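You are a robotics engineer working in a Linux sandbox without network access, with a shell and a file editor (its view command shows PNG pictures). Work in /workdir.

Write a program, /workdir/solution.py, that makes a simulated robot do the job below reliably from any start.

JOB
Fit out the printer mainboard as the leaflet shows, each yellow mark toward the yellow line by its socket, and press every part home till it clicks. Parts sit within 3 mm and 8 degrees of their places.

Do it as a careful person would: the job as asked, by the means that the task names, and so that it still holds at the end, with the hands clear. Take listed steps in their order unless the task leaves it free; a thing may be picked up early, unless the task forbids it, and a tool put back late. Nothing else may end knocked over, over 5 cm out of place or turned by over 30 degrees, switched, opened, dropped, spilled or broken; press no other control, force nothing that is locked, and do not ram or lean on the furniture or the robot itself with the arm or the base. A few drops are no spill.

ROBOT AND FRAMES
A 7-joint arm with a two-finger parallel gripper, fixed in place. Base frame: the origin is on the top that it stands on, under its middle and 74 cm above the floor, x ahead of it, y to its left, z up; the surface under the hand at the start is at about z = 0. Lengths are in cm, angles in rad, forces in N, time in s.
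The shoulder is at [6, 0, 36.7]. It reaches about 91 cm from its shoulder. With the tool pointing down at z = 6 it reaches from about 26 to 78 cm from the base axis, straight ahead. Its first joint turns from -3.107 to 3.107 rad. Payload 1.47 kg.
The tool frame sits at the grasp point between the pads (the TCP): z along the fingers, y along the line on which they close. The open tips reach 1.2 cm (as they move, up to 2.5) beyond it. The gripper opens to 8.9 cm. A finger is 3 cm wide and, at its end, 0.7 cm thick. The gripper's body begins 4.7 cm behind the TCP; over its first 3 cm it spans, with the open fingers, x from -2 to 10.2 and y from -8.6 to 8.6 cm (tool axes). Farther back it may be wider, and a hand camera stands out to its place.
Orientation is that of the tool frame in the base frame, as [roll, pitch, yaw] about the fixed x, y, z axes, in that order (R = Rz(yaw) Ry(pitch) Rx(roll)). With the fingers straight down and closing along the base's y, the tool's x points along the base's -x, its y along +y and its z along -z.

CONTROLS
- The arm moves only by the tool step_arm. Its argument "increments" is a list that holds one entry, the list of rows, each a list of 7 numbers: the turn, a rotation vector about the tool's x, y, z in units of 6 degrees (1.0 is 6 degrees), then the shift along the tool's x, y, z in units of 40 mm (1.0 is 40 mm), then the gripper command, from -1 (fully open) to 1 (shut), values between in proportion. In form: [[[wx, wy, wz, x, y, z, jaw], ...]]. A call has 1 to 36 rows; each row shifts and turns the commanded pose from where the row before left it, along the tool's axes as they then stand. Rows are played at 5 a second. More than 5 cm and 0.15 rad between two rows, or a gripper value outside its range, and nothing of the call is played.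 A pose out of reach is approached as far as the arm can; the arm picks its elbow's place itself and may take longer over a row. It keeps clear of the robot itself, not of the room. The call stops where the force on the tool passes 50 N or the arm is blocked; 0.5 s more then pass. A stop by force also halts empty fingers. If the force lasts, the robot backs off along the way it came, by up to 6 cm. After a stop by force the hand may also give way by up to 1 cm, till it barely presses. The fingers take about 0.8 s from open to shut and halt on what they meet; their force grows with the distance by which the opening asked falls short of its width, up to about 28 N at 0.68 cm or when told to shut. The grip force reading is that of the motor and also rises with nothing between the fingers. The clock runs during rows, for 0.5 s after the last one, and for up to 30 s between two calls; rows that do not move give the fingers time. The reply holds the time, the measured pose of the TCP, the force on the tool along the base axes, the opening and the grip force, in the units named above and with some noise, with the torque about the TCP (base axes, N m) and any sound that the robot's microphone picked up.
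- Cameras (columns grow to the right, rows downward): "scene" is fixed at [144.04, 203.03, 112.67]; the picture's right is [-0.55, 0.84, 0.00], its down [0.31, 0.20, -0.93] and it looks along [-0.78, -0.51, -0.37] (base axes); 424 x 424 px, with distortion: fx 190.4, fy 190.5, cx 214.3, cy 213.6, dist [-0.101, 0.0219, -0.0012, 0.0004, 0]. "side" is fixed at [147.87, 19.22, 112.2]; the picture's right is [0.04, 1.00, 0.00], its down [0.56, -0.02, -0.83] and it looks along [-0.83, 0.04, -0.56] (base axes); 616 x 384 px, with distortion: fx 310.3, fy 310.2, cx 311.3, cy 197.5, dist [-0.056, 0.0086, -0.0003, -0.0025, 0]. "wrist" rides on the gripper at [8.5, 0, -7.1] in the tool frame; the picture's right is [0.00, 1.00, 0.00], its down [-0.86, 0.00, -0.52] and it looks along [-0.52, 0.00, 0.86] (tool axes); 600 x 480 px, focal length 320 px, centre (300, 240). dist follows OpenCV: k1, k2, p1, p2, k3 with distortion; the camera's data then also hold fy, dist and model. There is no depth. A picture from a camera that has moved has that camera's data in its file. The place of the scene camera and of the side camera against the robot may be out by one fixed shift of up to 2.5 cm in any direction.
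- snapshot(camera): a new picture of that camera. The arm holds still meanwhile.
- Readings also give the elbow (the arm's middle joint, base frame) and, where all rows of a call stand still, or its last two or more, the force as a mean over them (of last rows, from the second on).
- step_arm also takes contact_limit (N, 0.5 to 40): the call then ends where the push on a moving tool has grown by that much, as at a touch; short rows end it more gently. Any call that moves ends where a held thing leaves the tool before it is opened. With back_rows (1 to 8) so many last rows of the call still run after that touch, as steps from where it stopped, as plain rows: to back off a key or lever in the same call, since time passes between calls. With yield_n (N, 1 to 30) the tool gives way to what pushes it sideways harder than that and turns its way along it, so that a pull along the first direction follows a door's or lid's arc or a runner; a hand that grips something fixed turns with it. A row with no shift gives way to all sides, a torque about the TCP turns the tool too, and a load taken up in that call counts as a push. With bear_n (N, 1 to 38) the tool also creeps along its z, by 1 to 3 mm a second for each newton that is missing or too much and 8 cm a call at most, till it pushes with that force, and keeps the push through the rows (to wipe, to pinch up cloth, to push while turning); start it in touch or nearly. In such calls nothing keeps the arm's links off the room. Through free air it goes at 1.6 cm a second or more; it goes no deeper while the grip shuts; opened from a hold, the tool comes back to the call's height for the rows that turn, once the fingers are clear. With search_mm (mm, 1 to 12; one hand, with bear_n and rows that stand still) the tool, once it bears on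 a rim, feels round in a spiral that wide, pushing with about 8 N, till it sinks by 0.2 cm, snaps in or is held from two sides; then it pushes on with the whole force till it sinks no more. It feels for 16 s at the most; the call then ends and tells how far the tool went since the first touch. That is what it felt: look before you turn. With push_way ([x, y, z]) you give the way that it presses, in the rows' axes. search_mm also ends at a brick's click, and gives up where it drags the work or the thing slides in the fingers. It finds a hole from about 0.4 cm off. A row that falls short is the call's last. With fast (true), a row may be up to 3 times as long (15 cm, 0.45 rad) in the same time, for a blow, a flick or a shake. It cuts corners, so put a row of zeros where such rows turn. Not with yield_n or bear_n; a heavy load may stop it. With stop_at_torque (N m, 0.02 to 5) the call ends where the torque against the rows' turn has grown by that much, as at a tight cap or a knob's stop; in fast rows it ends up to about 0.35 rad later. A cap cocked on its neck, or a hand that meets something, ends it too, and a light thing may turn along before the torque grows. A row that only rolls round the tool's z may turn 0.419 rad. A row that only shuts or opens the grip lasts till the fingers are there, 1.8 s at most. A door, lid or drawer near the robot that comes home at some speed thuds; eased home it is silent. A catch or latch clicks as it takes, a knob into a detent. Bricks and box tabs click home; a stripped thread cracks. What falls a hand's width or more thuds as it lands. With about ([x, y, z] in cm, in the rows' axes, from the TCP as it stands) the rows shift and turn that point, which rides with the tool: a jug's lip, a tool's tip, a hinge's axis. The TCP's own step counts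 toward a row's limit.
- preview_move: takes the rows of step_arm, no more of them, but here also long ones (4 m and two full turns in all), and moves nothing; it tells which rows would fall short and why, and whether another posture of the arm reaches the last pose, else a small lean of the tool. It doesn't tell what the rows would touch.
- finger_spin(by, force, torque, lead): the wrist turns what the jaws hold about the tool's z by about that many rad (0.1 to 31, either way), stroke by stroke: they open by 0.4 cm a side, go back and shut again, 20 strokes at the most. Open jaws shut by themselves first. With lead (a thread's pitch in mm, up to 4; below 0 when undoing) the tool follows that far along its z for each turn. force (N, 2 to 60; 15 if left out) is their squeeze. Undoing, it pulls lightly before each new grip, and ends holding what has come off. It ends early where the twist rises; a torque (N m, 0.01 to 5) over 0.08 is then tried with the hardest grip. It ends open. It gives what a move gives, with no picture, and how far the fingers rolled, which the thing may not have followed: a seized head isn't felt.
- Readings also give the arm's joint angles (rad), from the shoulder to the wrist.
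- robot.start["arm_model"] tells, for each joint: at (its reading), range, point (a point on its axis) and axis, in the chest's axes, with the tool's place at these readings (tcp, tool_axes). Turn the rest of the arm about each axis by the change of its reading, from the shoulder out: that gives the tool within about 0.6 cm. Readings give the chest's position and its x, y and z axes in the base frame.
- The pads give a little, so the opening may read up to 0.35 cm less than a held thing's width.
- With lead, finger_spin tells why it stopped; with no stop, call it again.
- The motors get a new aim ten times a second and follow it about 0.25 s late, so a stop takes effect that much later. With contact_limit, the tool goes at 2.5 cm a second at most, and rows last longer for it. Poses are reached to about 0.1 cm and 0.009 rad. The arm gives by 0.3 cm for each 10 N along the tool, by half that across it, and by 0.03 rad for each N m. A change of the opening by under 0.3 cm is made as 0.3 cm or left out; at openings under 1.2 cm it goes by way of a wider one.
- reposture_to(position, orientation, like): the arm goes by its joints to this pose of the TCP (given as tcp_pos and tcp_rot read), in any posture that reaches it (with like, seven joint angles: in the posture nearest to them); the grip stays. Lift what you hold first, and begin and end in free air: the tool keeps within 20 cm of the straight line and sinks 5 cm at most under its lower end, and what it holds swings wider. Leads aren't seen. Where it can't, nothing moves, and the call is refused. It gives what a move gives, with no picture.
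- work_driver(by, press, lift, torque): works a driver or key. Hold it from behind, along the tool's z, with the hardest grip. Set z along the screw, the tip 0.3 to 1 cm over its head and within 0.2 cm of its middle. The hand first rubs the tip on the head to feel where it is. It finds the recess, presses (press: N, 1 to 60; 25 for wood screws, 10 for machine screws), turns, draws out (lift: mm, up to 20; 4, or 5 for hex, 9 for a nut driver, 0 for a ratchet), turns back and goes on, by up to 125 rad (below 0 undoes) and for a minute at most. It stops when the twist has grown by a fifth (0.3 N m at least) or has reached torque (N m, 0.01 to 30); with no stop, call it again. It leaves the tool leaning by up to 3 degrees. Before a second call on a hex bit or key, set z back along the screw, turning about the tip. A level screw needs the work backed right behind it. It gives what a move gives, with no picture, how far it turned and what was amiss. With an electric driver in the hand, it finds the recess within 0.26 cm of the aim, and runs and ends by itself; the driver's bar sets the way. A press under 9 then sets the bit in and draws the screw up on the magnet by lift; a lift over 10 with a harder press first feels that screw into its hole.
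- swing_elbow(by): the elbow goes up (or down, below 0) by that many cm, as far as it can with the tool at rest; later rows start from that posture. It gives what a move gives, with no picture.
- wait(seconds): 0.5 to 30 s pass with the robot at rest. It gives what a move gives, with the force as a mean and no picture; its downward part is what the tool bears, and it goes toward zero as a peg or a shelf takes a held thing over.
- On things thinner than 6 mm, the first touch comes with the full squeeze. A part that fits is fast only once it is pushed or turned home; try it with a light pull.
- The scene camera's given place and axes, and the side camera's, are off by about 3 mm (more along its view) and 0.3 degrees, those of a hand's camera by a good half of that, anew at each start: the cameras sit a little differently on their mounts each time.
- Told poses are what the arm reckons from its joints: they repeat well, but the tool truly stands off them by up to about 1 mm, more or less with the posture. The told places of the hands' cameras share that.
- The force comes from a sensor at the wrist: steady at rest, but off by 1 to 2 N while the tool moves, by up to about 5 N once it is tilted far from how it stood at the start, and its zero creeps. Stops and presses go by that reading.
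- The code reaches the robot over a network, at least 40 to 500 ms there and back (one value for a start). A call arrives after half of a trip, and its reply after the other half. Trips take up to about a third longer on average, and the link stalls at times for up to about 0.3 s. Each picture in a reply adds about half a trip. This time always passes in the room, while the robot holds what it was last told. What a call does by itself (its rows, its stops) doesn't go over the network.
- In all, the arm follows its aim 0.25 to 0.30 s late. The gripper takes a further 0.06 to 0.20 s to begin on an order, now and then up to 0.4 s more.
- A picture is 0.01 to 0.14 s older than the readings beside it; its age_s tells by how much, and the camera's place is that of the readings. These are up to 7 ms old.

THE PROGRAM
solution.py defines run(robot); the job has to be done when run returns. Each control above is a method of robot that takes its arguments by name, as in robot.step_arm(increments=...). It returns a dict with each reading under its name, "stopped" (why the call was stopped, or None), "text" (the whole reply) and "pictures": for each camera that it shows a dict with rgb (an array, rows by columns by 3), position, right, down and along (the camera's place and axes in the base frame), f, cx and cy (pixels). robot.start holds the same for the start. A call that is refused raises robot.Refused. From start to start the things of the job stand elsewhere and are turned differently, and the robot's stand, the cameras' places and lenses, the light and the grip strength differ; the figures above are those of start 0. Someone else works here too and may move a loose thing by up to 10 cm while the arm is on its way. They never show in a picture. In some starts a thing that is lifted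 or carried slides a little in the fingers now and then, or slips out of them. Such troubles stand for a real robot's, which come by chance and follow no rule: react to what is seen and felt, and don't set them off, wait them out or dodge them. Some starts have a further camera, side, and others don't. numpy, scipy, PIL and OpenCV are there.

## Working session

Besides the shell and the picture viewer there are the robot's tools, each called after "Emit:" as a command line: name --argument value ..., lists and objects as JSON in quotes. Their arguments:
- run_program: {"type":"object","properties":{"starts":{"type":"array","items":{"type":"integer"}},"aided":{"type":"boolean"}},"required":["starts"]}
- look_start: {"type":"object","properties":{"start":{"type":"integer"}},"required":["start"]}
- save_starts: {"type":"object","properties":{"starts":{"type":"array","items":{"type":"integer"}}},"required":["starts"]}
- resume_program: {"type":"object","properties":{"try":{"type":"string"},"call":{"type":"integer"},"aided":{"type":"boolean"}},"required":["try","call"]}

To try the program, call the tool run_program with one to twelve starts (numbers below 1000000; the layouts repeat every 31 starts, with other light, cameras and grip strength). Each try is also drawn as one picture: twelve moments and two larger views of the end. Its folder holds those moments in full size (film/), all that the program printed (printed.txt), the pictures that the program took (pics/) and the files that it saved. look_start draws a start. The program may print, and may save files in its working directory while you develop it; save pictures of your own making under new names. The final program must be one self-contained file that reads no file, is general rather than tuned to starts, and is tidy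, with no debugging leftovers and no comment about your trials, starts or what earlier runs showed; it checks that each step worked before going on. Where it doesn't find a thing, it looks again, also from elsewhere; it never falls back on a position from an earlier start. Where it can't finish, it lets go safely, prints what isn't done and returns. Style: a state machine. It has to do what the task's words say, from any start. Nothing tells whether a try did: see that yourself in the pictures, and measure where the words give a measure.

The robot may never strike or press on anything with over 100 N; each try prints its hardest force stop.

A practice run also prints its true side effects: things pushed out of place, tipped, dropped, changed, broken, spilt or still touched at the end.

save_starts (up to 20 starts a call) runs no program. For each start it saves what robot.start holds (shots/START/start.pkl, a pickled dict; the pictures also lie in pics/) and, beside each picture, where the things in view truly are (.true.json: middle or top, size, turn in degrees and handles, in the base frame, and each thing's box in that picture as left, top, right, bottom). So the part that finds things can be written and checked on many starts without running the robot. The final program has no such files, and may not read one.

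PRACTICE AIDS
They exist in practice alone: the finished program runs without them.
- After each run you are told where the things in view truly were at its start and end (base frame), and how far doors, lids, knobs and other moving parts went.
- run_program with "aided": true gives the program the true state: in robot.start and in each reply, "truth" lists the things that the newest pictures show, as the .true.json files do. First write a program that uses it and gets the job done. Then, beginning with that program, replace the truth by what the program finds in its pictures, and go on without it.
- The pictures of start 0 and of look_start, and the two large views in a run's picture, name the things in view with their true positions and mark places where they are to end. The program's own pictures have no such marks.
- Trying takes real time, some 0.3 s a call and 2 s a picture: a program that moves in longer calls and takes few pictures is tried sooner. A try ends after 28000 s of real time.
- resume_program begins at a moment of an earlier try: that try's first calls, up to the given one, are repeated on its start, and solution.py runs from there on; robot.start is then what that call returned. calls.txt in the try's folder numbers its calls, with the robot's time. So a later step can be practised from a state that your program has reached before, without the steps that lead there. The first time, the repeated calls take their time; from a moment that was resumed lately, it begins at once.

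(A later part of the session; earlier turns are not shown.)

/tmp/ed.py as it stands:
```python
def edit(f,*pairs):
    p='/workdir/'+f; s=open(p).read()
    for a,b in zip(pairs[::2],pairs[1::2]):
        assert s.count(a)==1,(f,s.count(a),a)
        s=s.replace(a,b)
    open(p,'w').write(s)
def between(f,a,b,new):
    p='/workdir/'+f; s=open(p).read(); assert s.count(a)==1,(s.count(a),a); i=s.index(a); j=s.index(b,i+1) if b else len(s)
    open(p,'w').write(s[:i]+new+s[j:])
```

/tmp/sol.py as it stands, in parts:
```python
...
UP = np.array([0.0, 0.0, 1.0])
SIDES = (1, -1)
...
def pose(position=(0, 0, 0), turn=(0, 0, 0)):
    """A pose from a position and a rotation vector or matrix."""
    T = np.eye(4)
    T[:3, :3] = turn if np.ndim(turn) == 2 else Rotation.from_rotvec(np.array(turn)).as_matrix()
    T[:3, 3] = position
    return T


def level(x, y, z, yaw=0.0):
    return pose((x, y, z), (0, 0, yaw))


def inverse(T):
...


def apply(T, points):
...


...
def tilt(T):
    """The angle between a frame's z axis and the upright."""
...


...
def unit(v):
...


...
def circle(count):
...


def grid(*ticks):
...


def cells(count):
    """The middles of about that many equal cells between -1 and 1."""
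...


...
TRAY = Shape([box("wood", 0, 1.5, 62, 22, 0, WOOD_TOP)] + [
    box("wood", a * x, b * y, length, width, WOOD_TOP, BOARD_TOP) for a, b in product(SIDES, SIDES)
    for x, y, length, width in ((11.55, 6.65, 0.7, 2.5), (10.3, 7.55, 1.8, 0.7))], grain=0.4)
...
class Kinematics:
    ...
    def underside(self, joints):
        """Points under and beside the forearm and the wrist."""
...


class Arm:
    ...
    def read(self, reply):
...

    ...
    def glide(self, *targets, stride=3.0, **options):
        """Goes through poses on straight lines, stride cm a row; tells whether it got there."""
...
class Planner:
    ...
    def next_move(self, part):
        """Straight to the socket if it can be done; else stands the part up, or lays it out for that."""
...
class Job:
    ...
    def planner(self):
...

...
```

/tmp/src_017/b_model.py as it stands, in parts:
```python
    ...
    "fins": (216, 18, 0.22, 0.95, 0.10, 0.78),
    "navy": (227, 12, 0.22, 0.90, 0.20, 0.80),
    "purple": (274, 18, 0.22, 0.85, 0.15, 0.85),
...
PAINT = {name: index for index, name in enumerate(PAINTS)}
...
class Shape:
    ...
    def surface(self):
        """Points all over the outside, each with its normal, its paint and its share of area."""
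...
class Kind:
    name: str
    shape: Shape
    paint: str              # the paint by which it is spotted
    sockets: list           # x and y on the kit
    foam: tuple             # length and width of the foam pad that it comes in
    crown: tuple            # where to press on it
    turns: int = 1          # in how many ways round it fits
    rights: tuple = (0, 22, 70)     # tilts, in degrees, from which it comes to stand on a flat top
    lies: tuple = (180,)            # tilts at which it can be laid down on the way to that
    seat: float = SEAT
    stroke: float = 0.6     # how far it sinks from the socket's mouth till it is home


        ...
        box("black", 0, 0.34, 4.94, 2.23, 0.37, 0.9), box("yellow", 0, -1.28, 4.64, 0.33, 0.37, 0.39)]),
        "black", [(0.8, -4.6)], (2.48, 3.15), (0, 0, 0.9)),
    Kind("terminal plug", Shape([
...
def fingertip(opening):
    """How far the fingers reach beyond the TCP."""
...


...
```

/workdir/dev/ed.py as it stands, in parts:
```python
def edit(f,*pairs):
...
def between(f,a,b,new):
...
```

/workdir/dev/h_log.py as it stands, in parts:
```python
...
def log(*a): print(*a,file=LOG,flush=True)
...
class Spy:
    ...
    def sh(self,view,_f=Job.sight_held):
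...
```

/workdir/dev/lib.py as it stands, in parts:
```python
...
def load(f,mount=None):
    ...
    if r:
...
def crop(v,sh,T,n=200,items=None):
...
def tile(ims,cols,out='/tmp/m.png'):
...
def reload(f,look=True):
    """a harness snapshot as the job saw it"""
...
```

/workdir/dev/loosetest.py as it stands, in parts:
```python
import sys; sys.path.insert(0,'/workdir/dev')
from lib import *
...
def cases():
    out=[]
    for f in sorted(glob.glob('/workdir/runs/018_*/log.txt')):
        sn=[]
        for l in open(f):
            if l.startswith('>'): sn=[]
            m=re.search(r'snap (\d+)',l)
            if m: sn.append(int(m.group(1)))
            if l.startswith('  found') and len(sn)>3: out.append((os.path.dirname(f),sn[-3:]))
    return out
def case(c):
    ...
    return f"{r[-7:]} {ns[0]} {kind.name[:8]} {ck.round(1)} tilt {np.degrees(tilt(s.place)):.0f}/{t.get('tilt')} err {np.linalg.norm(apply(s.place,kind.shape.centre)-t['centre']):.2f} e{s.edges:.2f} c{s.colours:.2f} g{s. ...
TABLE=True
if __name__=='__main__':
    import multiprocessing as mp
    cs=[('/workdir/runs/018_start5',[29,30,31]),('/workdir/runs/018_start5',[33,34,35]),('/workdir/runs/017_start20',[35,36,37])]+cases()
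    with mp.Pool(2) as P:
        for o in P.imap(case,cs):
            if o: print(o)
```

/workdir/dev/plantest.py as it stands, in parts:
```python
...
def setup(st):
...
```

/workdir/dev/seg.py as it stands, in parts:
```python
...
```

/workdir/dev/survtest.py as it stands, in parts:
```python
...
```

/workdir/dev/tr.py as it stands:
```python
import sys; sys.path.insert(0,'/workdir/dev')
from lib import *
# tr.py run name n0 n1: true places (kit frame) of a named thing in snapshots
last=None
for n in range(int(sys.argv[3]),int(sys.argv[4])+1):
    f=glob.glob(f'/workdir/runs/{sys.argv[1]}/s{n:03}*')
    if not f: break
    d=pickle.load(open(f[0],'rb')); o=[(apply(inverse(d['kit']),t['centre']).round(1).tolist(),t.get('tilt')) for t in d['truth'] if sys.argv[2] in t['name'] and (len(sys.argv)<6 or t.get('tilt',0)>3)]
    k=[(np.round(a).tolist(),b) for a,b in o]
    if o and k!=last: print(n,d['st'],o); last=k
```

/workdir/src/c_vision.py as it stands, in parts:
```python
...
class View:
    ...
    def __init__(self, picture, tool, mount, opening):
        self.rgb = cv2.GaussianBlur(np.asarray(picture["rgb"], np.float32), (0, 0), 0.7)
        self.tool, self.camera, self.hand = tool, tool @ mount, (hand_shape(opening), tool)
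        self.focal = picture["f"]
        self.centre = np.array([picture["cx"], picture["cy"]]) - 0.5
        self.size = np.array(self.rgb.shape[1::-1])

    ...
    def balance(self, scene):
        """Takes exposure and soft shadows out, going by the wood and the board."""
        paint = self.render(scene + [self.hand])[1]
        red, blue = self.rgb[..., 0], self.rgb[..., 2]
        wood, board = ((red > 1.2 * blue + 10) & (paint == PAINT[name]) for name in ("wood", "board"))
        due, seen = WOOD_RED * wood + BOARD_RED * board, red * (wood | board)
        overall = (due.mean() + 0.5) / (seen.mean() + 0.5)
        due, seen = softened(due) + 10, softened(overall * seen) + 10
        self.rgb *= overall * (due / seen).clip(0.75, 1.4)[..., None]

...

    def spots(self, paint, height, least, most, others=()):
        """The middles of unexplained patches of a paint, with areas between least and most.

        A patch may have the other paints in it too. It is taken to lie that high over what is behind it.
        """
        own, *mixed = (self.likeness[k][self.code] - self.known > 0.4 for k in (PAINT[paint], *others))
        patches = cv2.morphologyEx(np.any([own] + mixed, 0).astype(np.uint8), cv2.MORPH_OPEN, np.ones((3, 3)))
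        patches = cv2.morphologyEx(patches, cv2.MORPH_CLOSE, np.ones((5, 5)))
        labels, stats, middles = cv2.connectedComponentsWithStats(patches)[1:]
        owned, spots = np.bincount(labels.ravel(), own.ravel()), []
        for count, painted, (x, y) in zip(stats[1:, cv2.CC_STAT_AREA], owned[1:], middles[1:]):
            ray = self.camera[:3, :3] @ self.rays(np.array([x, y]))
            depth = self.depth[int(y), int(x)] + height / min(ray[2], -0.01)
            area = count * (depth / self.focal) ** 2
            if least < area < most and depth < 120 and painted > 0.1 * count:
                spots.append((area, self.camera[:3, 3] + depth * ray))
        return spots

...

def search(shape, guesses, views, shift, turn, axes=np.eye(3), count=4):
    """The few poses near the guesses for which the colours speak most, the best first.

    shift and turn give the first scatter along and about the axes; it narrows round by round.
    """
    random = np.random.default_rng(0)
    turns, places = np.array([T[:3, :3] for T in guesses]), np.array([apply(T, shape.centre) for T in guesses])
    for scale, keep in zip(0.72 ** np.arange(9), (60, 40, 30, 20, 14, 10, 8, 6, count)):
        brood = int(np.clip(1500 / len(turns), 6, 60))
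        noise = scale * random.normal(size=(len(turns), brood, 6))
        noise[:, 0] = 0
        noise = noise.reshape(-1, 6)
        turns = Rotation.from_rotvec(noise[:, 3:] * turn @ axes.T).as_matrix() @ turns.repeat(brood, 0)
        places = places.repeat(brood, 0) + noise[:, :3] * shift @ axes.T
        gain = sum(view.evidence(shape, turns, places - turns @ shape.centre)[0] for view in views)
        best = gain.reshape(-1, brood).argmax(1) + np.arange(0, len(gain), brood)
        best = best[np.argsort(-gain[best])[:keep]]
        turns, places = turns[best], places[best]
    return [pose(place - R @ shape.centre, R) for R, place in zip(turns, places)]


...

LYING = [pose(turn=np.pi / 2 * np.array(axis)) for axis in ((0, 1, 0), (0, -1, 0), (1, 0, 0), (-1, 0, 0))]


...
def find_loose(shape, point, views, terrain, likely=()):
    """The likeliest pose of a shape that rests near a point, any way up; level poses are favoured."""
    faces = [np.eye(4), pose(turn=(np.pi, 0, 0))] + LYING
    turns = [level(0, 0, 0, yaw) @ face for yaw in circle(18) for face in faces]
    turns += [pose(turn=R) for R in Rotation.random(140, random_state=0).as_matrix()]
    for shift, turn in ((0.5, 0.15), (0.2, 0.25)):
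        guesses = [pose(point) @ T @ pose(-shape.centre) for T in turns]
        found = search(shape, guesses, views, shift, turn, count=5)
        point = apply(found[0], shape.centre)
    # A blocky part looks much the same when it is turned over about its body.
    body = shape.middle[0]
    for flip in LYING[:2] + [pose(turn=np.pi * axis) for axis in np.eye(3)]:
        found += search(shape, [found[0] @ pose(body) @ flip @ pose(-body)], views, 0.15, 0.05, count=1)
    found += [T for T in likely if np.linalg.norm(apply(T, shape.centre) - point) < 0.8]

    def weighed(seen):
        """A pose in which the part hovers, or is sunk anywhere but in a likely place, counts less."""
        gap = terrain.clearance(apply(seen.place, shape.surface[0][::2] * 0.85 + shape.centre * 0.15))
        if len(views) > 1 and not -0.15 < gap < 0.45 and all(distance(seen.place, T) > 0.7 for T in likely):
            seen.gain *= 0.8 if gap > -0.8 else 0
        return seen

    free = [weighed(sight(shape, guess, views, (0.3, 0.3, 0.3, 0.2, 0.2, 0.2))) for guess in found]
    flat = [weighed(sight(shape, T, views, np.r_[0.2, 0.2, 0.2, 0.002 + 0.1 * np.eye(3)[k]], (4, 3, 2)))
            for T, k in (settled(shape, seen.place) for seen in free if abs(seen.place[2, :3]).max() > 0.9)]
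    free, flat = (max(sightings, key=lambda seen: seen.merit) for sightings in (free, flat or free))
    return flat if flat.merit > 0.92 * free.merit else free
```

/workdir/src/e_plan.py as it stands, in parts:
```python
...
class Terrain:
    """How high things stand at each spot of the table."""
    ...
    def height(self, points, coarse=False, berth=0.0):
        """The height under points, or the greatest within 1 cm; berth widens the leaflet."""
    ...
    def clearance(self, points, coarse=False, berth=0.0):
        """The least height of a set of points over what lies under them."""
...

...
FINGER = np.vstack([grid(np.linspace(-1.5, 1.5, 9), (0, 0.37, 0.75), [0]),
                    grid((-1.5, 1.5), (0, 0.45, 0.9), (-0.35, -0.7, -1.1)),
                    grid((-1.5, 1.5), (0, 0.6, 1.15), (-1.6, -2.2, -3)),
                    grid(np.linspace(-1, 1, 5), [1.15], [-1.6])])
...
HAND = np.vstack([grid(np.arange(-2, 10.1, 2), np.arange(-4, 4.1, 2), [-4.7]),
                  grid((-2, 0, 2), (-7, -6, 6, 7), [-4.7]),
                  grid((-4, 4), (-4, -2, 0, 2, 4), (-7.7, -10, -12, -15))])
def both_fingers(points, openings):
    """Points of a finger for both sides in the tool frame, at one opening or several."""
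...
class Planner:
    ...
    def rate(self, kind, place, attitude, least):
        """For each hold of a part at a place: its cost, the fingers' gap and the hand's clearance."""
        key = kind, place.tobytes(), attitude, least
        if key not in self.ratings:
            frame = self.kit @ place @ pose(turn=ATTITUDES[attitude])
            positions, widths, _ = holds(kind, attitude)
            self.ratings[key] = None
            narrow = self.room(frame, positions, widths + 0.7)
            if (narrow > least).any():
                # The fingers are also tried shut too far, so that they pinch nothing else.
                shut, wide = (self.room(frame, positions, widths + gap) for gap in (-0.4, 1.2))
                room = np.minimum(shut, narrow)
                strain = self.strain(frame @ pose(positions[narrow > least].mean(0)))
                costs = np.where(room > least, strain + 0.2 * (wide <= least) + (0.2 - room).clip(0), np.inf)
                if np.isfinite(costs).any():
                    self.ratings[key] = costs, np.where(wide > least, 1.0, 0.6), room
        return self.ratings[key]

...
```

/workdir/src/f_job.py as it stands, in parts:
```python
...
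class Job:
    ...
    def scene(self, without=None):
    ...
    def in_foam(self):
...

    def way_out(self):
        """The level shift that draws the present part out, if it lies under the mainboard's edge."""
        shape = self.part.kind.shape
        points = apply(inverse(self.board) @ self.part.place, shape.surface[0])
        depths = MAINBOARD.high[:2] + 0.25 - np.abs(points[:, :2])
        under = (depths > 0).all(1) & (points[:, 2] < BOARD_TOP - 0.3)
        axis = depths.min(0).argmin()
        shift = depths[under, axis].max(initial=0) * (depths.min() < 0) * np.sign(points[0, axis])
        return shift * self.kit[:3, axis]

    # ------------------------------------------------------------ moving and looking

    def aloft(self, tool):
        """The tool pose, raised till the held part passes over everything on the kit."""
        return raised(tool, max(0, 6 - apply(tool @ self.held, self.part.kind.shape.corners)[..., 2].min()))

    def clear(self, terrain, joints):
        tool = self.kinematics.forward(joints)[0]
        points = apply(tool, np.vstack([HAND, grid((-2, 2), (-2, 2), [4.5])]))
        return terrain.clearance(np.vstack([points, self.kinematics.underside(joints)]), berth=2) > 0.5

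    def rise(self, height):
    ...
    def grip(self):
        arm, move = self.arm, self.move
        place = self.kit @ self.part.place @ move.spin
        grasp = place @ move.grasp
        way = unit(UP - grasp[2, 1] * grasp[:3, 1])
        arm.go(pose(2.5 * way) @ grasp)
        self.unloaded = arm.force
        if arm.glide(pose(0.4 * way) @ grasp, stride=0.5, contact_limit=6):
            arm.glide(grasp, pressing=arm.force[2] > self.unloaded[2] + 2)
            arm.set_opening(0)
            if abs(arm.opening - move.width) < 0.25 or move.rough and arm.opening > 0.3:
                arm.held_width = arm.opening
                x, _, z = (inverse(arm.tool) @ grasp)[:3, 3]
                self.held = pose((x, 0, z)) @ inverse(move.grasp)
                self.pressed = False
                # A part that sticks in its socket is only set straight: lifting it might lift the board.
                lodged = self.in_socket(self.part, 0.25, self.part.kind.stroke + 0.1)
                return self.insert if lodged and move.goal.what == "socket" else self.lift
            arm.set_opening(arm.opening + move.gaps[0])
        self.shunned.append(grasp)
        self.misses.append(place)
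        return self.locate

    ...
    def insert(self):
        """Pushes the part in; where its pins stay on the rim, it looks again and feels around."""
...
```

View /tmp/m.png

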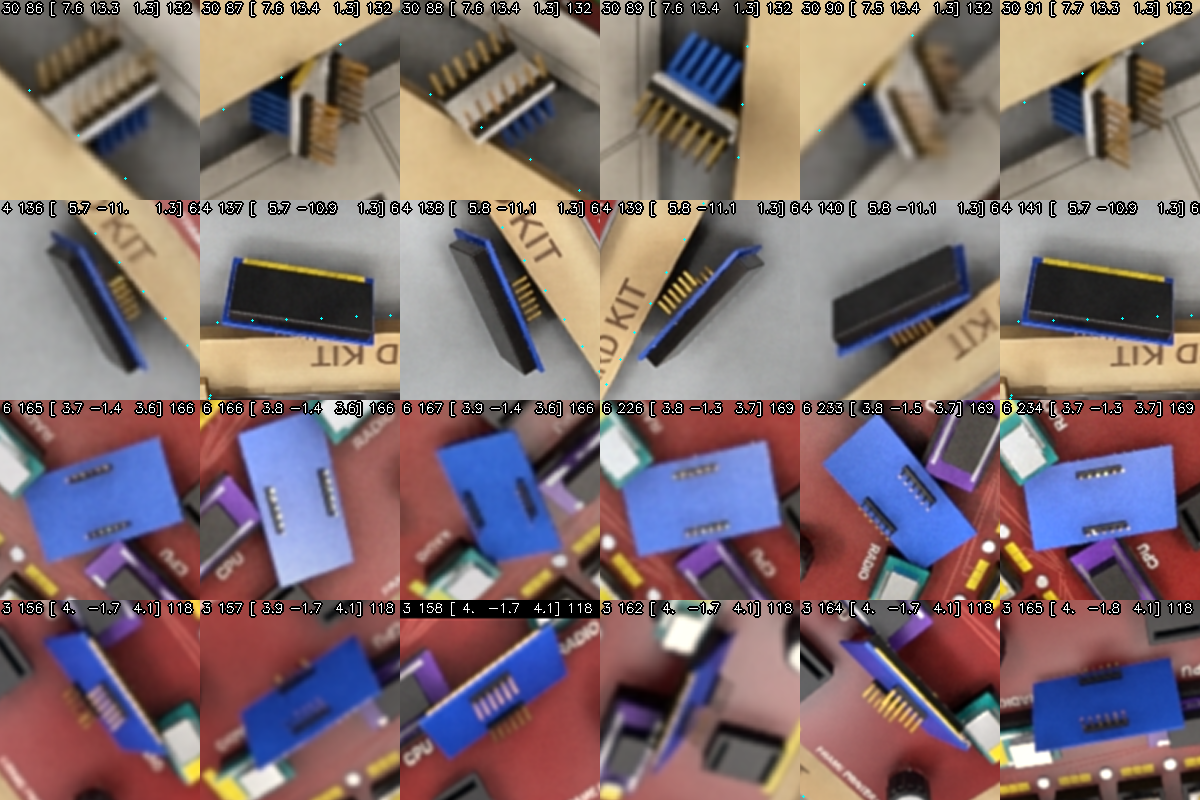

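```bash
cd /workdir && grep -A8 "#1259 " runs/019_start3/log.txt | cut -c1-140; python3 dev/tr.py 019_start3 mainboard 164 168 | cut -c1-200;  grep -B7 "passed its limit" runs/019_start7/log.txt | cut -c1-200; S(){ python3 dev/seg.py runs/019_start$1 $2 2>&1 | sed 's/ x \[[^]]*\]//g'; }; S 3 13 | sed -n 6,12p | cut -c1-600; grep -n "\.paint\b" src/*.py | cut -c1-170
```

```text
   #1259 step t2254 [6.65 0.30 7.26] F [0.0, 0.9, 1.5] o 0.17 j -1.2 0.5 -0.0 2.3 1.3 0.9 -2.1  
> lift (11, 'screen module') cpu324
   #1260 step t2256 [6.67 0.29 8.00] F [0.0, 0.6, 0.9] o 0.17 j -1.2 0.5 -0.0 2.3 1.3 0.9 -2.1  
   #1261 step t2257 [6.73 0.19 10.89] F [0.0, 0.5, 0.7] o 0.17 j -1.2 0.4 -0.0 2.4 1.2 1.0 -2.1  
> carry (11, 'screen module') cpu324
   #1262 step t2258 [6.69 0.21 12.98] F [0.1, 0.7, 1.1] o 0.17 j -1.2 0.4 -0.0 2.4 1.2 1.0 -2.0  
   #1263 repo t2262 [-13.66 -4.16 10.66] F [0.3, 1.1, 0.7] o 0.0 j -0.2 0.8 -0.1 1.5 -0.6 1.2 -0.3 the held thing left the tool; the command
!! Slipped()
> after_slip (11, 'screen module') cpu324
164 locate [([0.2, -0.0, 2.8], 0)]
166 locate [([-0.4, 1.4, 2.8], 0)]
168 locate [([-0.0, -0.1, 2.8], 0), ([-0.0, 1.4, 1.3], 0)]
   #997 wait t1637 [17.38 -11.94 12.96] F [0.1, -0.7, 0.4] o 2.75 j -0.5 -0.2 0.0 3.0 -0.0 0.4 -0.5  
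   #998 snap 128
   kit d [-0.04 -0.13 -0.03] b [-0.03 -0.04 0.00 -0.11]
  sight e1.00 c0.99 g2.7 d [0.07 0.11 -0.00 -0.00 -0.00 0.00] at [17.42 -11.84 -0.06 -0.00 -0.00 0.00]
> grip (10, 'menu wheel') cpu280
   #999 step t1638 [17.49 -11.87 5.17] F [0.4, -0.5, 0.4] o 2.75 j -0.5 0.2 -0.0 3.0 -0.0 -0.0 -0.5  
   #1000 step t1640 [17.44 -11.88 3.16] F [0.1, -0.7, 0.4] o 2.75 j -0.5 0.3 -0.0 2.9 -0.0 -0.1 -0.5  
   #1001 step t1641 [17.44 -11.87 3.13] F [0.2, -0.4, 0.4] o 2.75 j -0.5 0.3 -0.0 2.9 -0.0 -0.1 -0.5 stopped in row 1: the force on the tool passed its limit at 54 N (the readings are from after the s
>after_slip
>locate #1731s251 |kit d [-.02 -.06 0] b [-.01 -.03 0 -.43] |loose n1 e1.00 c0.88 g2.4 [-12.05 1.81 1.64] z [1.00 .03 0] #1735s252 |kit d [0 0 0] b [-.05 0 .02 .02] #1740s253 |kit d [-.12 -.02 .02] b [.07 0 -.01 -.04] #1745s254 |kit d [-.01 0 .09] b [-.07 .02 0 .09] |loose n3 e0.84 c0.70 g6.7 [-11.95 1.89 2.14] z [.98 .03 .20] |found tilt 78 true 78 err .1 green terminal plug
>judge
>approach |plan foam [-27.58 8.55 2.46] close [0 1 0] tip [.90 0 .21] lean -18 60 w 1.46 [1.00 1.00] fall .17 cost 4.60
>grip #1749[-11.62 1.74 7.84][.7 .6 .5]o2.44 #1750[-11.68 1.82 5.78][.9 .7 .4]o2.44 #1751[-11.65 1.84 5.41][.9 .9 .5]o2.44 #1752[-11.68 1.79 5.40][.7 1.0 .5]o1.51
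>lift
>carry |REFUSED reposture_to it found no way there; nothing moved
src/b_model.py:42:        self.paint, self.round, self.middle, self.half = (np.array(c) for c in zip(*blocks))
src/b_model.py:53:        for paint, is_round, middle, half in zip(self.paint, self.round, self.middle, self.half):
src/b_model.py:134:        depths = np.array([self.meet(k, eye, rays) for k in range(len(self.paint))])
src/b_model.py:135:        return depths.min(0), self.paint[depths.argmin(0)]
src/c_vision.py:69:                paint[window][met < depth[window]] = shape.paint[k]
src/c_vision.py:302:    spots = merged([spot for view in views for spot in view.spots(kind.paint, 1.8, 0.2, 22)])
src/f_job.py:196:        others = set(kind.shape.paint) - {PAINT["mixed"], PAINT["hole"]}
src/f_job.py:197:        spots = [spot for view in views for spot in view.spots(kind.paint, 0.7, 0.3, 4 * kind.shape.radius ** 2, others)]
```

```bash
cd /workdir && cp -r src /tmp/src_019 && cat > /tmp/e9.py <<'E'
import sys; sys.path.insert(0,'/workdir/dev')
from ed import *
edit('b_model.py','"navy": (227, 12, 0.22, 0.90, 0.20, 0.80)','"navy": (225, 14, 0.22, 0.90, 0.20, 1.20)',
'''    paint: str              # the paint by which it is spotted''','''    paints: str             # the paints by which it is spotted''',
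'''        "black", [(0.8, -4.6)]''','''        "black navy", [(0.8, -4.6)]''')
edit('c_vision.py','''    def spots(self, paint, height, least, most, others=()):
        """The middles of unexplained patches of a paint, with areas between least and most.
''','''    def spots(self, paints, height, least, most, others=()):
        """The middles of unexplained patches of the named paints, with areas between least and most.
''','''        own, *mixed = (self.likeness[k][self.code] - self.known > 0.4 for k in (PAINT[paint], *others))
        patches = cv2.morphologyEx(np.any([own] + mixed, 0).astype(np.uint8), cv2.MORPH_OPEN, np.ones((3, 3)))
''','''        paints = [PAINT[name] for name in paints.split()]
        own, mixed = (self.likeness[ks].max(0)[self.code] - self.known > 0.4 for ks in (paints, [*paints, *others]))
        patches = cv2.morphologyEx(mixed.astype(np.uint8), cv2.MORPH_OPEN, np.ones((3, 3)))
''','view.spots(kind.paint, 1.8','view.spots(kind.paints, 1.8',
'''def search(shape, guesses, views, shift, turn, axes=np.eye(3), count=4):
    """The few poses near the guesses for which the colours speak most, the best first.

    shift and turn give the first scatter along and about the axes; it narrows round by round.
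    """
''','''def search(shape, guesses, views, shift, turn, count=4, terrain=None):
    """The few poses near the guesses for which the colours speak most, the best first.

    shift and turn give the first scatter along and about the base axes; it narrows round by round.
    A pose in which the shape's body is sunk in the terrain is lifted out of it.
    """
    body = shape.middle[0] + 0.75 * shape.half[0] * grid(SIDES, SIDES, SIDES) - shape.centre
''','''noise[:, 3:] * turn @ axes.T)''','''noise[:, 3:] * turn)''','''noise[:, :3] * shift @ axes.T
''','''noise[:, :3] * shift
        if terrain:
            places[:, 2] += (-0.1 - terrain.clearance(places[:, None] + body @ turns.swapaxes(1, 2))).clip(0)
''','''search(shape, guesses, views, shift, turn, count=5)''','''search(shape, guesses, views, shift, turn, 5, terrain)''')
edit('f_job.py','''        spots = [spot for view in views for spot in view.spots(kind.paint, 0.7, 0.3, 4 * kind.shape.radius ** 2, others)]
''','''        spots = [spot for view in views
                 for spot in view.spots(kind.paints, 0.7, 0.3, 4 * kind.shape.radius ** 2, others)]
''')
between('f_job.py','    def way_out(self):','    # ------------------------------------------------------------ moving and looking','''    def way_out(self):
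        """The level shift that draws the held part out from under an edge, if it lies under one."""
        shape, terrain = self.part.kind.shape, Terrain(self.scene(self.part))
        shifts = np.array([(r * np.cos(a), r * np.sin(a), 0) for r in (0, 0.3, 0.6, 1, 1.5) for a in circle(16)])
        part, fingers = (apply(self.arm.aim, points) + shifts[:, None] for points in (
            apply(self.held, shape.surface[0]), both_fingers(FINGER, self.arm.opening + 0.2)))
        covered = (terrain.height(part) > part[..., 2] + 0.3) @ shape.surface[3]
        costs = covered + 0.15 * np.linalg.norm(shifts, axis=1) + 9 * (terrain.clearance(fingers) < -0.1)
        return shifts[0 if self.in_foam() or costs.min() > covered[0] else costs.argmin()]

''')
edit('f_job.py','''        points = apply(tool, np.vstack([HAND, grid((-2, 2), (-2, 2), [4.5])]))
        return terrain.clearance(np.vstack([points, self.kinematics.underside(joints)]), berth=2) > 0.5
''','''        points = [apply(tool, np.vstack([HAND, grid((-2, 2), (-2, 2), [4.5])])), self.kinematics.underside(joints)]
        if self.arm.held_width:
            # A held part may swing round in the fingers.
            tip = fingertip(self.arm.opening) * UP
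            reach = np.linalg.norm(apply(self.held, self.part.kind.shape.corners) - tip, axis=-1).max()
            points.append(apply(tool, tip) + reach * grid(cells(5), cells(5), [-1]) - UP)
        return terrain.clearance(np.vstack(points), berth=2) > 0.5
''','''arm.glide(grasp, pressing=''','''arm.glide(grasp, stride=0.12, pressing=''',
'''        if arm.glide(pose(0.4 * way) @ grasp, stride=0.5, contact_limit=6):''','''        if arm.glide(pose(0.3 * way) @ grasp, stride=0.3, contact_limit=5):''')
edit('e_plan.py','for gap in (-0.4, 1.2))','for gap in (-0.4, 1.6))','strain + 0.2 * (wide <= least)','strain + 0.3 * (wide <= least)')
E
python3 /tmp/e9.py; cat dev/ed.py | head -20; grep -n "def way_out" -A14 src/f_job.py | tail -6
python3 - <<'E'
import re
s=open('/workdir/dev/loosetest.py').read()
s=s.replace("runs/018_*","runs/01[89]_*").replace("TABLE=True","TABLE=False")
s=s[:s.index("if __name__")]+'''if __name__=='__main__':
    import multiprocessing as mp
    R='/workdir/runs/'
    cs=[(R+'018_start5',[29,30,31]),(R+'018_start5',[33,34,35]),(R+'019_start30',[87,88,89]),(R+'019_start30',[91,92,93]),(R+'019_start4',[137,138,139]),(R+'019_start4',[141,142,143]),(R+'019_start6',[233,234,235])]
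    k=len(cs); cs+=cases()[int(sys.argv[1])::int(sys.argv[2])]; n=0
    with mp.Pool(2) as P:
        for i,o in enumerate(P.imap(case,cs)):
            if not o: continue
            m=re.search(r'tilt (\\d+)/(\\d+) err (\\S+) e(\\S+)',o); n+=1
            if i<k or abs(int(m[1])-int(m[2]))>8 or float(m[3])>.3 or float(m[4])<.62: print(o,flush=True)
    print(n)
'''
open('/workdir/dev/loosetest.py','w').write(s)
E
time OMP_NUM_THREADS=1 python3 dev/loosetest.py 0 4
```

```text
def edit(f,*pairs):
    p='/workdir/'+(f if '/' in f else 'src/'+f); s=open(p).read()
    for a,b in zip(pairs[::2],pairs[1::2]):
        assert s.count(a)==1,(f,s.count(a),a)
        s=s.replace(a,b)
    open(p,'w').write(s)
def between(f,a,b,new):
    p='/workdir/'+(f if '/' in f else 'src/'+f); s=open(p).read(); assert s.count(a)==1,(s.count(a),a); i=s.index(a); j=s.index(b,i+1) if b else len(s)
    open(p,'w').write(s[:i]+new+s[j:])
101-
102-    # ------------------------------------------------------------ moving and looking
103-
104-    def aloft(self, tool):
105-        """The tool pose, raised till the held part passes over everything on the kit."""
106-        return raised(tool, max(0, 6 - apply(tool @ self.held, self.part.kind.shape.corners)[..., 2].min()))
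_start5 29 stepper  [-3.5 14.5  1.1] tilt 180/180 err 0.11 e0.81 c0.72 g2.7
_start5 33 stepper  [-3.5 14.6  1.1] tilt 180/180 err 0.08 e0.78 c0.75 g3.4
start30 87 stepper  [ 7.6 13.4  1.3] tilt 130/132 err 0.12 e0.83 c0.66 g2.1
start30 91 stepper  [ 7.7 13.3  1.3] tilt 131/132 err 0.08 e0.92 c0.73 g2.5
_start4 137 screen m [  5.7 -10.9   1.3] tilt 60/62 err 0.07 e0.96 c0.87 g19.2
_start4 141 screen m [  5.7 -10.9   1.3] tilt 61/62 err 0.06 e0.94 c0.87 g19.0
_start6 233 screen m [ 3.8 -1.5  3.7] tilt 168/169 err 0.07 e1.00 c0.95 g30.6
start13 146 red fuse [-15.2  -4.3   1.7] tilt 97/88 err 0.13 e0.98 c0.86 g7.3
start25 251 terminal [-16.2  -2.    2.2] tilt 180/90 err 0.34 e0.52 c0.65 g5.1
_start9 59 stepper  [-16.   -4.1   2.3] tilt 0/121 err 3.25 e0.02 c0.31 g2.2
155
real	3m45.678s
user	6m51.534s
sys	0m27.643s
```

```bash
cd /workdir; cat > /tmp/a.py <<'E'
import sys; sys.path.insert(0,'/workdir/dev')
from loosetest import *
import loosetest
R='/workdir/runs/'
cs=[]
for c in cases():
    if (c[0].endswith('start25') and c[1][0]==251) or (c[0].endswith('_start9') and c[1][0]==59) or (c[0].endswith('019_start9') and 0): cs.append(c)
orig=sol.search; osight=sol.sight
ims=[]
for c in cs:
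    print(c)
    def sg(shape,g,views,*a):
        s=osight(shape,g,views,*a); print('    %.0f->%.0f e%.2f g%.1f'%(np.degrees(tilt(g)),np.degrees(tilt(s.place)),s.edges,s.gain),apply(inverse(views[0].kit)@s.place,shape.centre).round(1),end=''); return s
    sol.search=orig; sol.sight=sg; o=case(c); print('\n',o); sol.sight=osight
    sol.search=lambda *a,**k: orig(*a[:6],**k); print(case(c))
    for n in c[1]:
        v=reload(glob.glob(f'{c[0]}/s{n:03}*')[0]); sh=v.kind.shape
        T=v.kit@pose((-16.1,-2 if n>200 else -4.1,2.2))@pose(-sh.centre); ims.append(crop(v,sh,T,200,[(TRAY,v.kit)]))
tile(ims,6)
E
OMP_NUM_THREADS=1 python3 /tmp/a.py
```

```text
('/workdir/runs/018_start25', [251, 252, 253])
    176->179 e0.50 g5.3 [-15.9  -2.    2.3]    175->178 e0.48 g5.3 [-15.9  -2.    2.3]    174->178 e0.49 g5.3 [-15.9  -2.    2.3]    172->178 e0.47 g5.3 [-15.9  -2.    2.3]    171->179 e0.51 g5.2 [-15.9  -2.    2.3]    88->89 e0.41 g3.9 [-15.9  -2.    2.2]    94->97 e0.22 g1.4 [-15.9  -2.1   2.2]    4->1 e0.44 g3.8 [-15.9  -2.    1.8]    4->1 e0.49 g3.3 [-15.9  -2.    1.8]    177->179 e0.52 g5.1 [-15.9  -2.    2.3]    180->180 e0.49 g5.2 [-15.9  -2.    2.3]    180->180 e0.49 g5.3 [-15.9  -2.    2.3]    180->180 e0.49 g5.2 [-15.9  -2.    2.3]    180->180 e0.49 g5.3 [-15.9  -2.    2.3]    180->180 e0.52 g5.1 [-15.9  -2.    2.3]    90->90 e0.41 g3.7 [-15.9  -2.    2.2]    90->90 e0.22 g1.5 [-15.9  -2.1   2.2]    0->0 e0.46 g3.7 [-15.9  -2.    1.8]    0->0 e0.51 g3.2 [-15.9  -2.    1.7]    180->180 e0.52 g5.1 [-15.9  -2.    2.3]
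 start25 251 terminal [-16.2  -2.    2.2] tilt 180/90 err 0.34 e0.52 c0.65 g5.1
start25 251 terminal [-16.2  -2.    2.2] tilt 90/90 err 0.17 e0.77 c0.67 g5.1
('/workdir/runs/019_start9', [59, 60, 61])
    159->159 e0.00 g5.1 [-13.9  -6.7   1.4]    159->159 e0.00 g5.1 [-13.8  -6.7   1.4]    159->159 e0.00 g5.1 [-13.8  -6.7   1.4]    159->158 e0.00 g4.2 [-13.7  -6.6   1.4]    177->175 e0.01 g4.1 [-13.5  -6.6   1.3]    108->108 e0.01 g1.4 [-13.9  -6.6   1.6]    65->65 e0.00 g1.6 [-13.9  -6.9   1.6]    19->19 e0.01 g3.0 [-13.6  -6.5   1.7]    18->17 e0.03 g2.8 [-14.   -6.6   1.6]    161->161 e0.00 g5.1 [-13.9  -6.7   1.1]    180->180 e0.00 g4.8 [-13.9  -6.7   1.4]    180->180 e0.01 g4.2 [-13.8  -6.7   1.4]    180->180 e0.01 g4.1 [-13.8  -6.7   1.4]    180->180 e0.00 g4.1 [-13.7  -6.6   1.4]    180->180 e0.03 g4.8 [-13.5  -6.6   1.3]    90->90 e0.00 g1.1 [-13.9  -6.6   1.6]    90->90 e0.01 g1.2 [-13.9  -6.9   1.6]    0->0 e0.02 g2.8 [-13.5  -6.5   1.7]    0->0 e0.02 g2.8 [-14.   -6.6   1.6]    180->180 e0.00 g4.9 [-13.9  -6.7   1.1]
 _start9 59 stepper  [-16.   -4.1   2.3] tilt 0/121 err 3.25 e0.02 c0.31 g2.2
_start9 59 stepper  [-16.   -4.1   2.3] tilt 0/121 err 3.30 e0.02 c0.28 g2.0
```

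View /tmp/m.png

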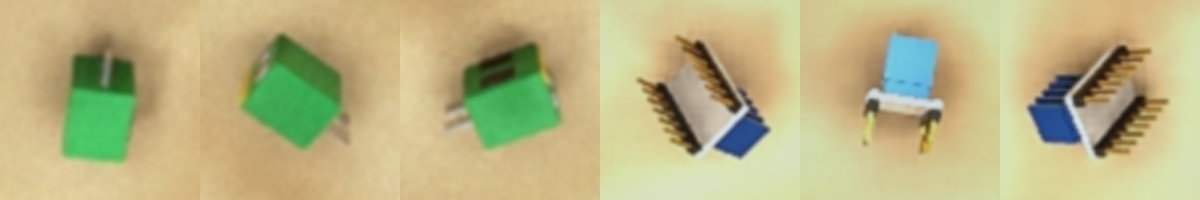

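```bash
cd /workdir && cat > /tmp/e10.py <<'E'
import sys; sys.path.insert(0,'/workdir/dev')
from ed import *
edit('c_vision.py','''    body = shape.middle[0]
    for flip in LYING[:2] + [pose(turn=np.pi * axis) for axis in np.eye(3)]:
        found += search(shape, [found[0] @ pose(body) @ flip @ pose(-body)], views, 0.15, 0.05, count=1)
''','''    body = shape.middle[0]
    for face in FACES:
        flips = [found[0] @ pose(body) @ face @ level(0, 0, 0, yaw) @ pose(-body) for yaw in circle(4)]
        found += search(shape, flips, views, 0.15, 0.05, count=1)
''','''LYING = [pose(turn=np.pi / 2 * np.array(axis)) for axis in ((0, 1, 0), (0, -1, 0), (1, 0, 0), (-1, 0, 0))]
''','''FACES = [pose(turn=np.radians((x, y, 0))) for x, y in ((0, 0), (180, 0), (0, 90), (0, -90), (90, 0), (-90, 0))]
''','''    faces = [np.eye(4), pose(turn=(np.pi, 0, 0))] + LYING
''','','for face in faces]','for face in FACES]','shift, turn, 5, terrain)','shift, turn, 4, terrain)',
'''        self.focal = picture["f"]
''','''        self.focal, self.overexposed = picture["f"], self.rgb[..., 0] > 245
''','''        red, blue = self.rgb[..., 0], self.rgb[..., 2]
''','''        red, green, blue = np.moveaxis(self.rgb, 2, 0)
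        red[:] = np.maximum(red, 1.1 * green * (self.overexposed & (blue < 0.88 * green)))
''')
E
python3 /tmp/e10.py; grep -n "LYING" src/*.py dev/*.py; sed -i "s|(R+'019_start6',\[233,234,235\])\]|(R+'019_start6',[233,234,235]),(R+'018_start25',[251,252,253]),(R+'019_start9',[59,60,61])]|" dev/loosetest.py; python3 -c "
import pickle,numpy as np
d=pickle.load(open('runs/019_start9/s060_locate.pkl','rb')); print(d['gains'],d['pictures']['wrist']['rgb'][200:260:20,340])"; time OMP_NUM_THREADS=1 python3 dev/loosetest.py 1 3
```

```text
[0.72968285 0.75967165 0.77973144] [[255 255 185]
 [255 239 168]
 [254 234 166]]
_start5 29 stepper  [-3.5 14.5  1.1] tilt 156/180 err 0.44 e0.71 c0.62 g2.6
_start5 33 stepper  [-3.5 14.6  1.1] tilt 180/180 err 0.08 e0.78 c0.75 g3.4
start30 87 stepper  [ 7.6 13.4  1.3] tilt 130/132 err 0.12 e0.83 c0.66 g2.1
start30 91 stepper  [ 7.7 13.3  1.3] tilt 131/132 err 0.07 e0.92 c0.73 g2.5
_start4 137 screen m [  5.7 -10.9   1.3] tilt 60/62 err 0.07 e0.96 c0.87 g19.2
_start4 141 screen m [  5.7 -10.9   1.3] tilt 61/62 err 0.06 e0.95 c0.87 g19.0
_start6 233 screen m [ 3.8 -1.5  3.7] tilt 168/169 err 0.07 e1.00 c0.95 g30.6
start25 251 terminal [-16.2  -2.    2.2] tilt 90/90 err 0.17 e0.77 c0.67 g5.1
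_start9 59 stepper  [-16.   -4.1   2.3] tilt 120/121 err 0.06 e0.99 c0.67 g3.1
start30 56 stepper  [20.9  4.2  2.1] tilt 90/103 err 0.23 e0.72 c0.55 g2.8
_start0 154 screen m [12.5 -4.   2.3] tilt 17/7 err 0.09 e0.72 c0.80 g31.8
206
real	5m29.433s
user	10m1.598s
sys	0m42.193s
```

```bash
cd /workdir; cat > /tmp/a.py <<'E'
import sys; sys.path.insert(0,'/workdir/dev')
from plantest import *
import re
def go(J,i,c,z,x):
    for p in J.parts[:i]: p.place=p.socket
    J.part=J.parts[i]; z=unit(np.array(z,float)); x=np.array(x,float); x=unit(x-z*(x@z))
    J.part.place=pose(c,np.column_stack([x,np.cross(z,x),z]))@pose(-J.part.kind.shape.centre)
    m=J.planner().next_move(J.part)
    if not m: print(i,c,'no plan'); return
    J.arm.aim=J.kit@J.part.place@m.spin@m.grasp; J.held=inverse(m.grasp); J.arm.opening=m.width
    print(i,c,m.goal.what,'w%.2f'%m.width,(J.kit[:3,:3].T@J.way_out()).round(2),flush=True)
go(setup(3),6,(12.3,-.93,2.22),-UP,[-.58,.81,0])
for r,st,parts in (('019_start6',6,(11,)),('019_start3',3,(11,)),('019_start0',0,(0,1,3,5,6,7,8,9,11,12))):
    cur=None; seen=set()
    for l in open(f'runs/{r}/log.txt'):
        m=re.match(r'> \w+ \((\d+)',l)
        if m: cur=int(m[1])
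        if 'loose n3' in l: last=l
        if l.startswith('  found') and cur in parts and cur not in seen:
            seen.add(cur); v=[[float(x) for x in g.split()] for g in re.findall(r'\[(.*?)\]',last)]; go(setup(st),cur,*v)
E
OMP_NUM_THREADS=1 python3 /tmp/a.py;  OMP_NUM_THREADS=1 python3 dev/survtest.py runs/019_* | cut -c1-200
```

```text
6 (12.3, -0.93, 2.22) flat w1.64 [0. 0. 0.]
11 [3.82, -1.44, 3.69] flat w2.95 [-0.28 -0.11  0.  ]
11 [3.91, -1.66, 4.09] flat w0.18 [0. 0. 0.]
0 [-7.89, 4.91, 3.68] socket w1.87 [0. 0. 0.]
1 [6.56, 14.05, 1.18] flat w2.46 [0. 0. 0.]
3 [24.17, 8.17, 2.54] socket w1.25 [0. 0. 0.]
5 [16.96, 4.82, 2.44] flat w1.51 [0. 0. 0.]
6 [13.39, 4.84, 2.24] flat w1.64 [0. 0. 0.]
7 [-12.82, 5.2, 2.64] flat w1.78 [0. 0. 0.]
8 [-10.47, -2.5, 2.8] flat w2.30 [0. 0. 0.]
9 [-14.08, -3.12, 1.67] flat w1.88 [0. 0. 0.]
11 [12.54, -4.12, 2.31] socket w2.23 [0. 0. 0.]
12 [-15.31, -0.49, 2.01] foam w1.46 [0. 0. 0.]
019_start0 40s miss [] [ 23.8 -13.9   1.1] [ 23.8 -14.1   0.8]
019_start1 47s miss [] [33.6 -0.3  0.9] [33.6 -0.3  0.8]
019_start24 46s miss [] [ 17.1 -14.2   0.8] [ 17.1 -14.3   0.8]
019_start26 37s miss [] [ 17.4 -14.1   0.8] [ 17.5 -14.1   0.8]
019_start3 49s miss [] [ 24.3 -13.1   1. ] [ 24.3 -13.2   0.8]
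019_start30 48s miss [] [32.  -1.6  0.8] [32.  -1.6  0.8]
019_start4 40s miss [] [ 20.3 -12.5   0.9] [ 20.4 -12.6   0.8]
019_start6 51s miss [] [ 19.8 -15.9   1.1] [ 19.8 -16.    0.9]
019_start7 32s miss [] [ 17.2 -11.7   0.8] [ 17.3 -11.8   0.8]
019_start9 28s miss [] [ 19.9 -11.8   0.9] [ 19.8 -11.8   0.8]
```

```bash
cd /workdir && cat > /tmp/e11.py <<'E'
import sys; sys.path.insert(0,'/workdir/dev')
from ed import *
between('f_job.py','    def way_out(self):','    # ------------------------------------------------------------ moving and looking','''    def way_out(self):
        """The level shift that draws the held part out from under an edge, if it lies under one."""
        terrain = Terrain(self.scene(self.part))
        points, normals, _, areas = self.part.kind.shape.surface
        shifts = np.array([(r * np.cos(a), r * np.sin(a), 0) for r in (0, 0.3, 0.6, 1, 1.5) for a in circle(16)])
        part = apply(self.arm.aim @ self.held, points + 0.2 * normals) + shifts[:, None]
        fingers = apply(self.arm.aim, both_fingers(FINGER, self.arm.opening + 0.2)) + shifts[:, None]
        covered = np.sqrt((terrain.height(part) > part[..., 2] + 0.45) @ areas)
        costs = covered + 0.2 * np.linalg.norm(shifts, axis=1) + 9 * (terrain.clearance(fingers) < -0.1)
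        return shifts[0 if self.in_foam() or costs.min() > covered[0] else costs.argmin()]

''')
E
python3 /tmp/e11.py; OMP_NUM_THREADS=1 python3 /tmp/a.py; python3 dev/build.py log drop
```

```text
6 (12.3, -0.93, 2.22) flat w1.64 [0. 0. 0.]
11 [3.82, -1.44, 3.69] flat w2.95 [-0.28  0.11  0.  ]
11 [3.91, -1.66, 4.09] flat w0.18 [-0.28 -0.11  0.  ]
0 [-7.89, 4.91, 3.68] socket w1.87 [0. 0. 0.]
1 [6.56, 14.05, 1.18] flat w2.46 [0. 0. 0.]
3 [24.17, 8.17, 2.54] socket w1.25 [0. 0. 0.]
5 [16.96, 4.82, 2.44] flat w1.51 [0. 0. 0.]
6 [13.39, 4.84, 2.24] flat w1.64 [0. 0. 0.]
7 [-12.82, 5.2, 2.64] flat w1.78 [0. 0. 0.]
8 [-10.47, -2.5, 2.8] flat w2.30 [0.11 0.28 0.  ]
9 [-14.08, -3.12, 1.67] flat w1.88 [0. 0. 0.]
11 [12.54, -4.12, 2.31] socket w2.23 [ 0.3 -0.   0. ]
12 [-15.31, -0.49, 2.01] foam w1.46 [0. 0. 0.]
1755 lines
```

```bash
cd /workdir && cat > /tmp/e12.py <<'E'
import sys; sys.path.insert(0,'/workdir/dev')
from ed import *
edit('f_job.py','''        terrain = Terrain(self.scene(self.part))
        points, normals, _, areas''','''        terrain, place = Terrain(self.scene(self.part)), self.arm.aim @ self.held
        points, normals, _, areas''','''apply(self.arm.aim @ self.held, points + 0.2 * normals) + shifts''','''apply(place, points) + normals @ place[:3, :3].T * (0.2, 0.2, 0) + shifts''','part[..., 2] + 0.45','part[..., 2] + 0.25')
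E
python3 /tmp/e12.py; OMP_NUM_THREADS=1 python3 /tmp/a.py; python3 dev/build.py log drop
```

```text
6 (12.3, -0.93, 2.22) flat w1.64 [ 0.21 -0.21  0.  ]
11 [3.82, -1.44, 3.69] flat w2.95 [-0.28  0.11  0.  ]
11 [3.91, -1.66, 4.09] flat w0.18 [-0.28 -0.11  0.  ]
0 [-7.89, 4.91, 3.68] socket w1.87 [0. 0. 0.]
1 [6.56, 14.05, 1.18] flat w2.46 [0. 0. 0.]
3 [24.17, 8.17, 2.54] socket w1.25 [0. 0. 0.]
5 [16.96, 4.82, 2.44] flat w1.51 [0. 0. 0.]
6 [13.39, 4.84, 2.24] flat w1.64 [ 0.11 -0.28  0.  ]
7 [-12.82, 5.2, 2.64] flat w1.78 [0. 0. 0.]
8 [-10.47, -2.5, 2.8] flat w2.30 [0.11 0.28 0.  ]
9 [-14.08, -3.12, 1.67] flat w1.88 [0. 0. 0.]
11 [12.54, -4.12, 2.31] socket w2.23 [ 0.3 -0.   0. ]
12 [-15.31, -0.49, 2.01] foam w1.46 [0. 0. 0.]
1755 lines
```

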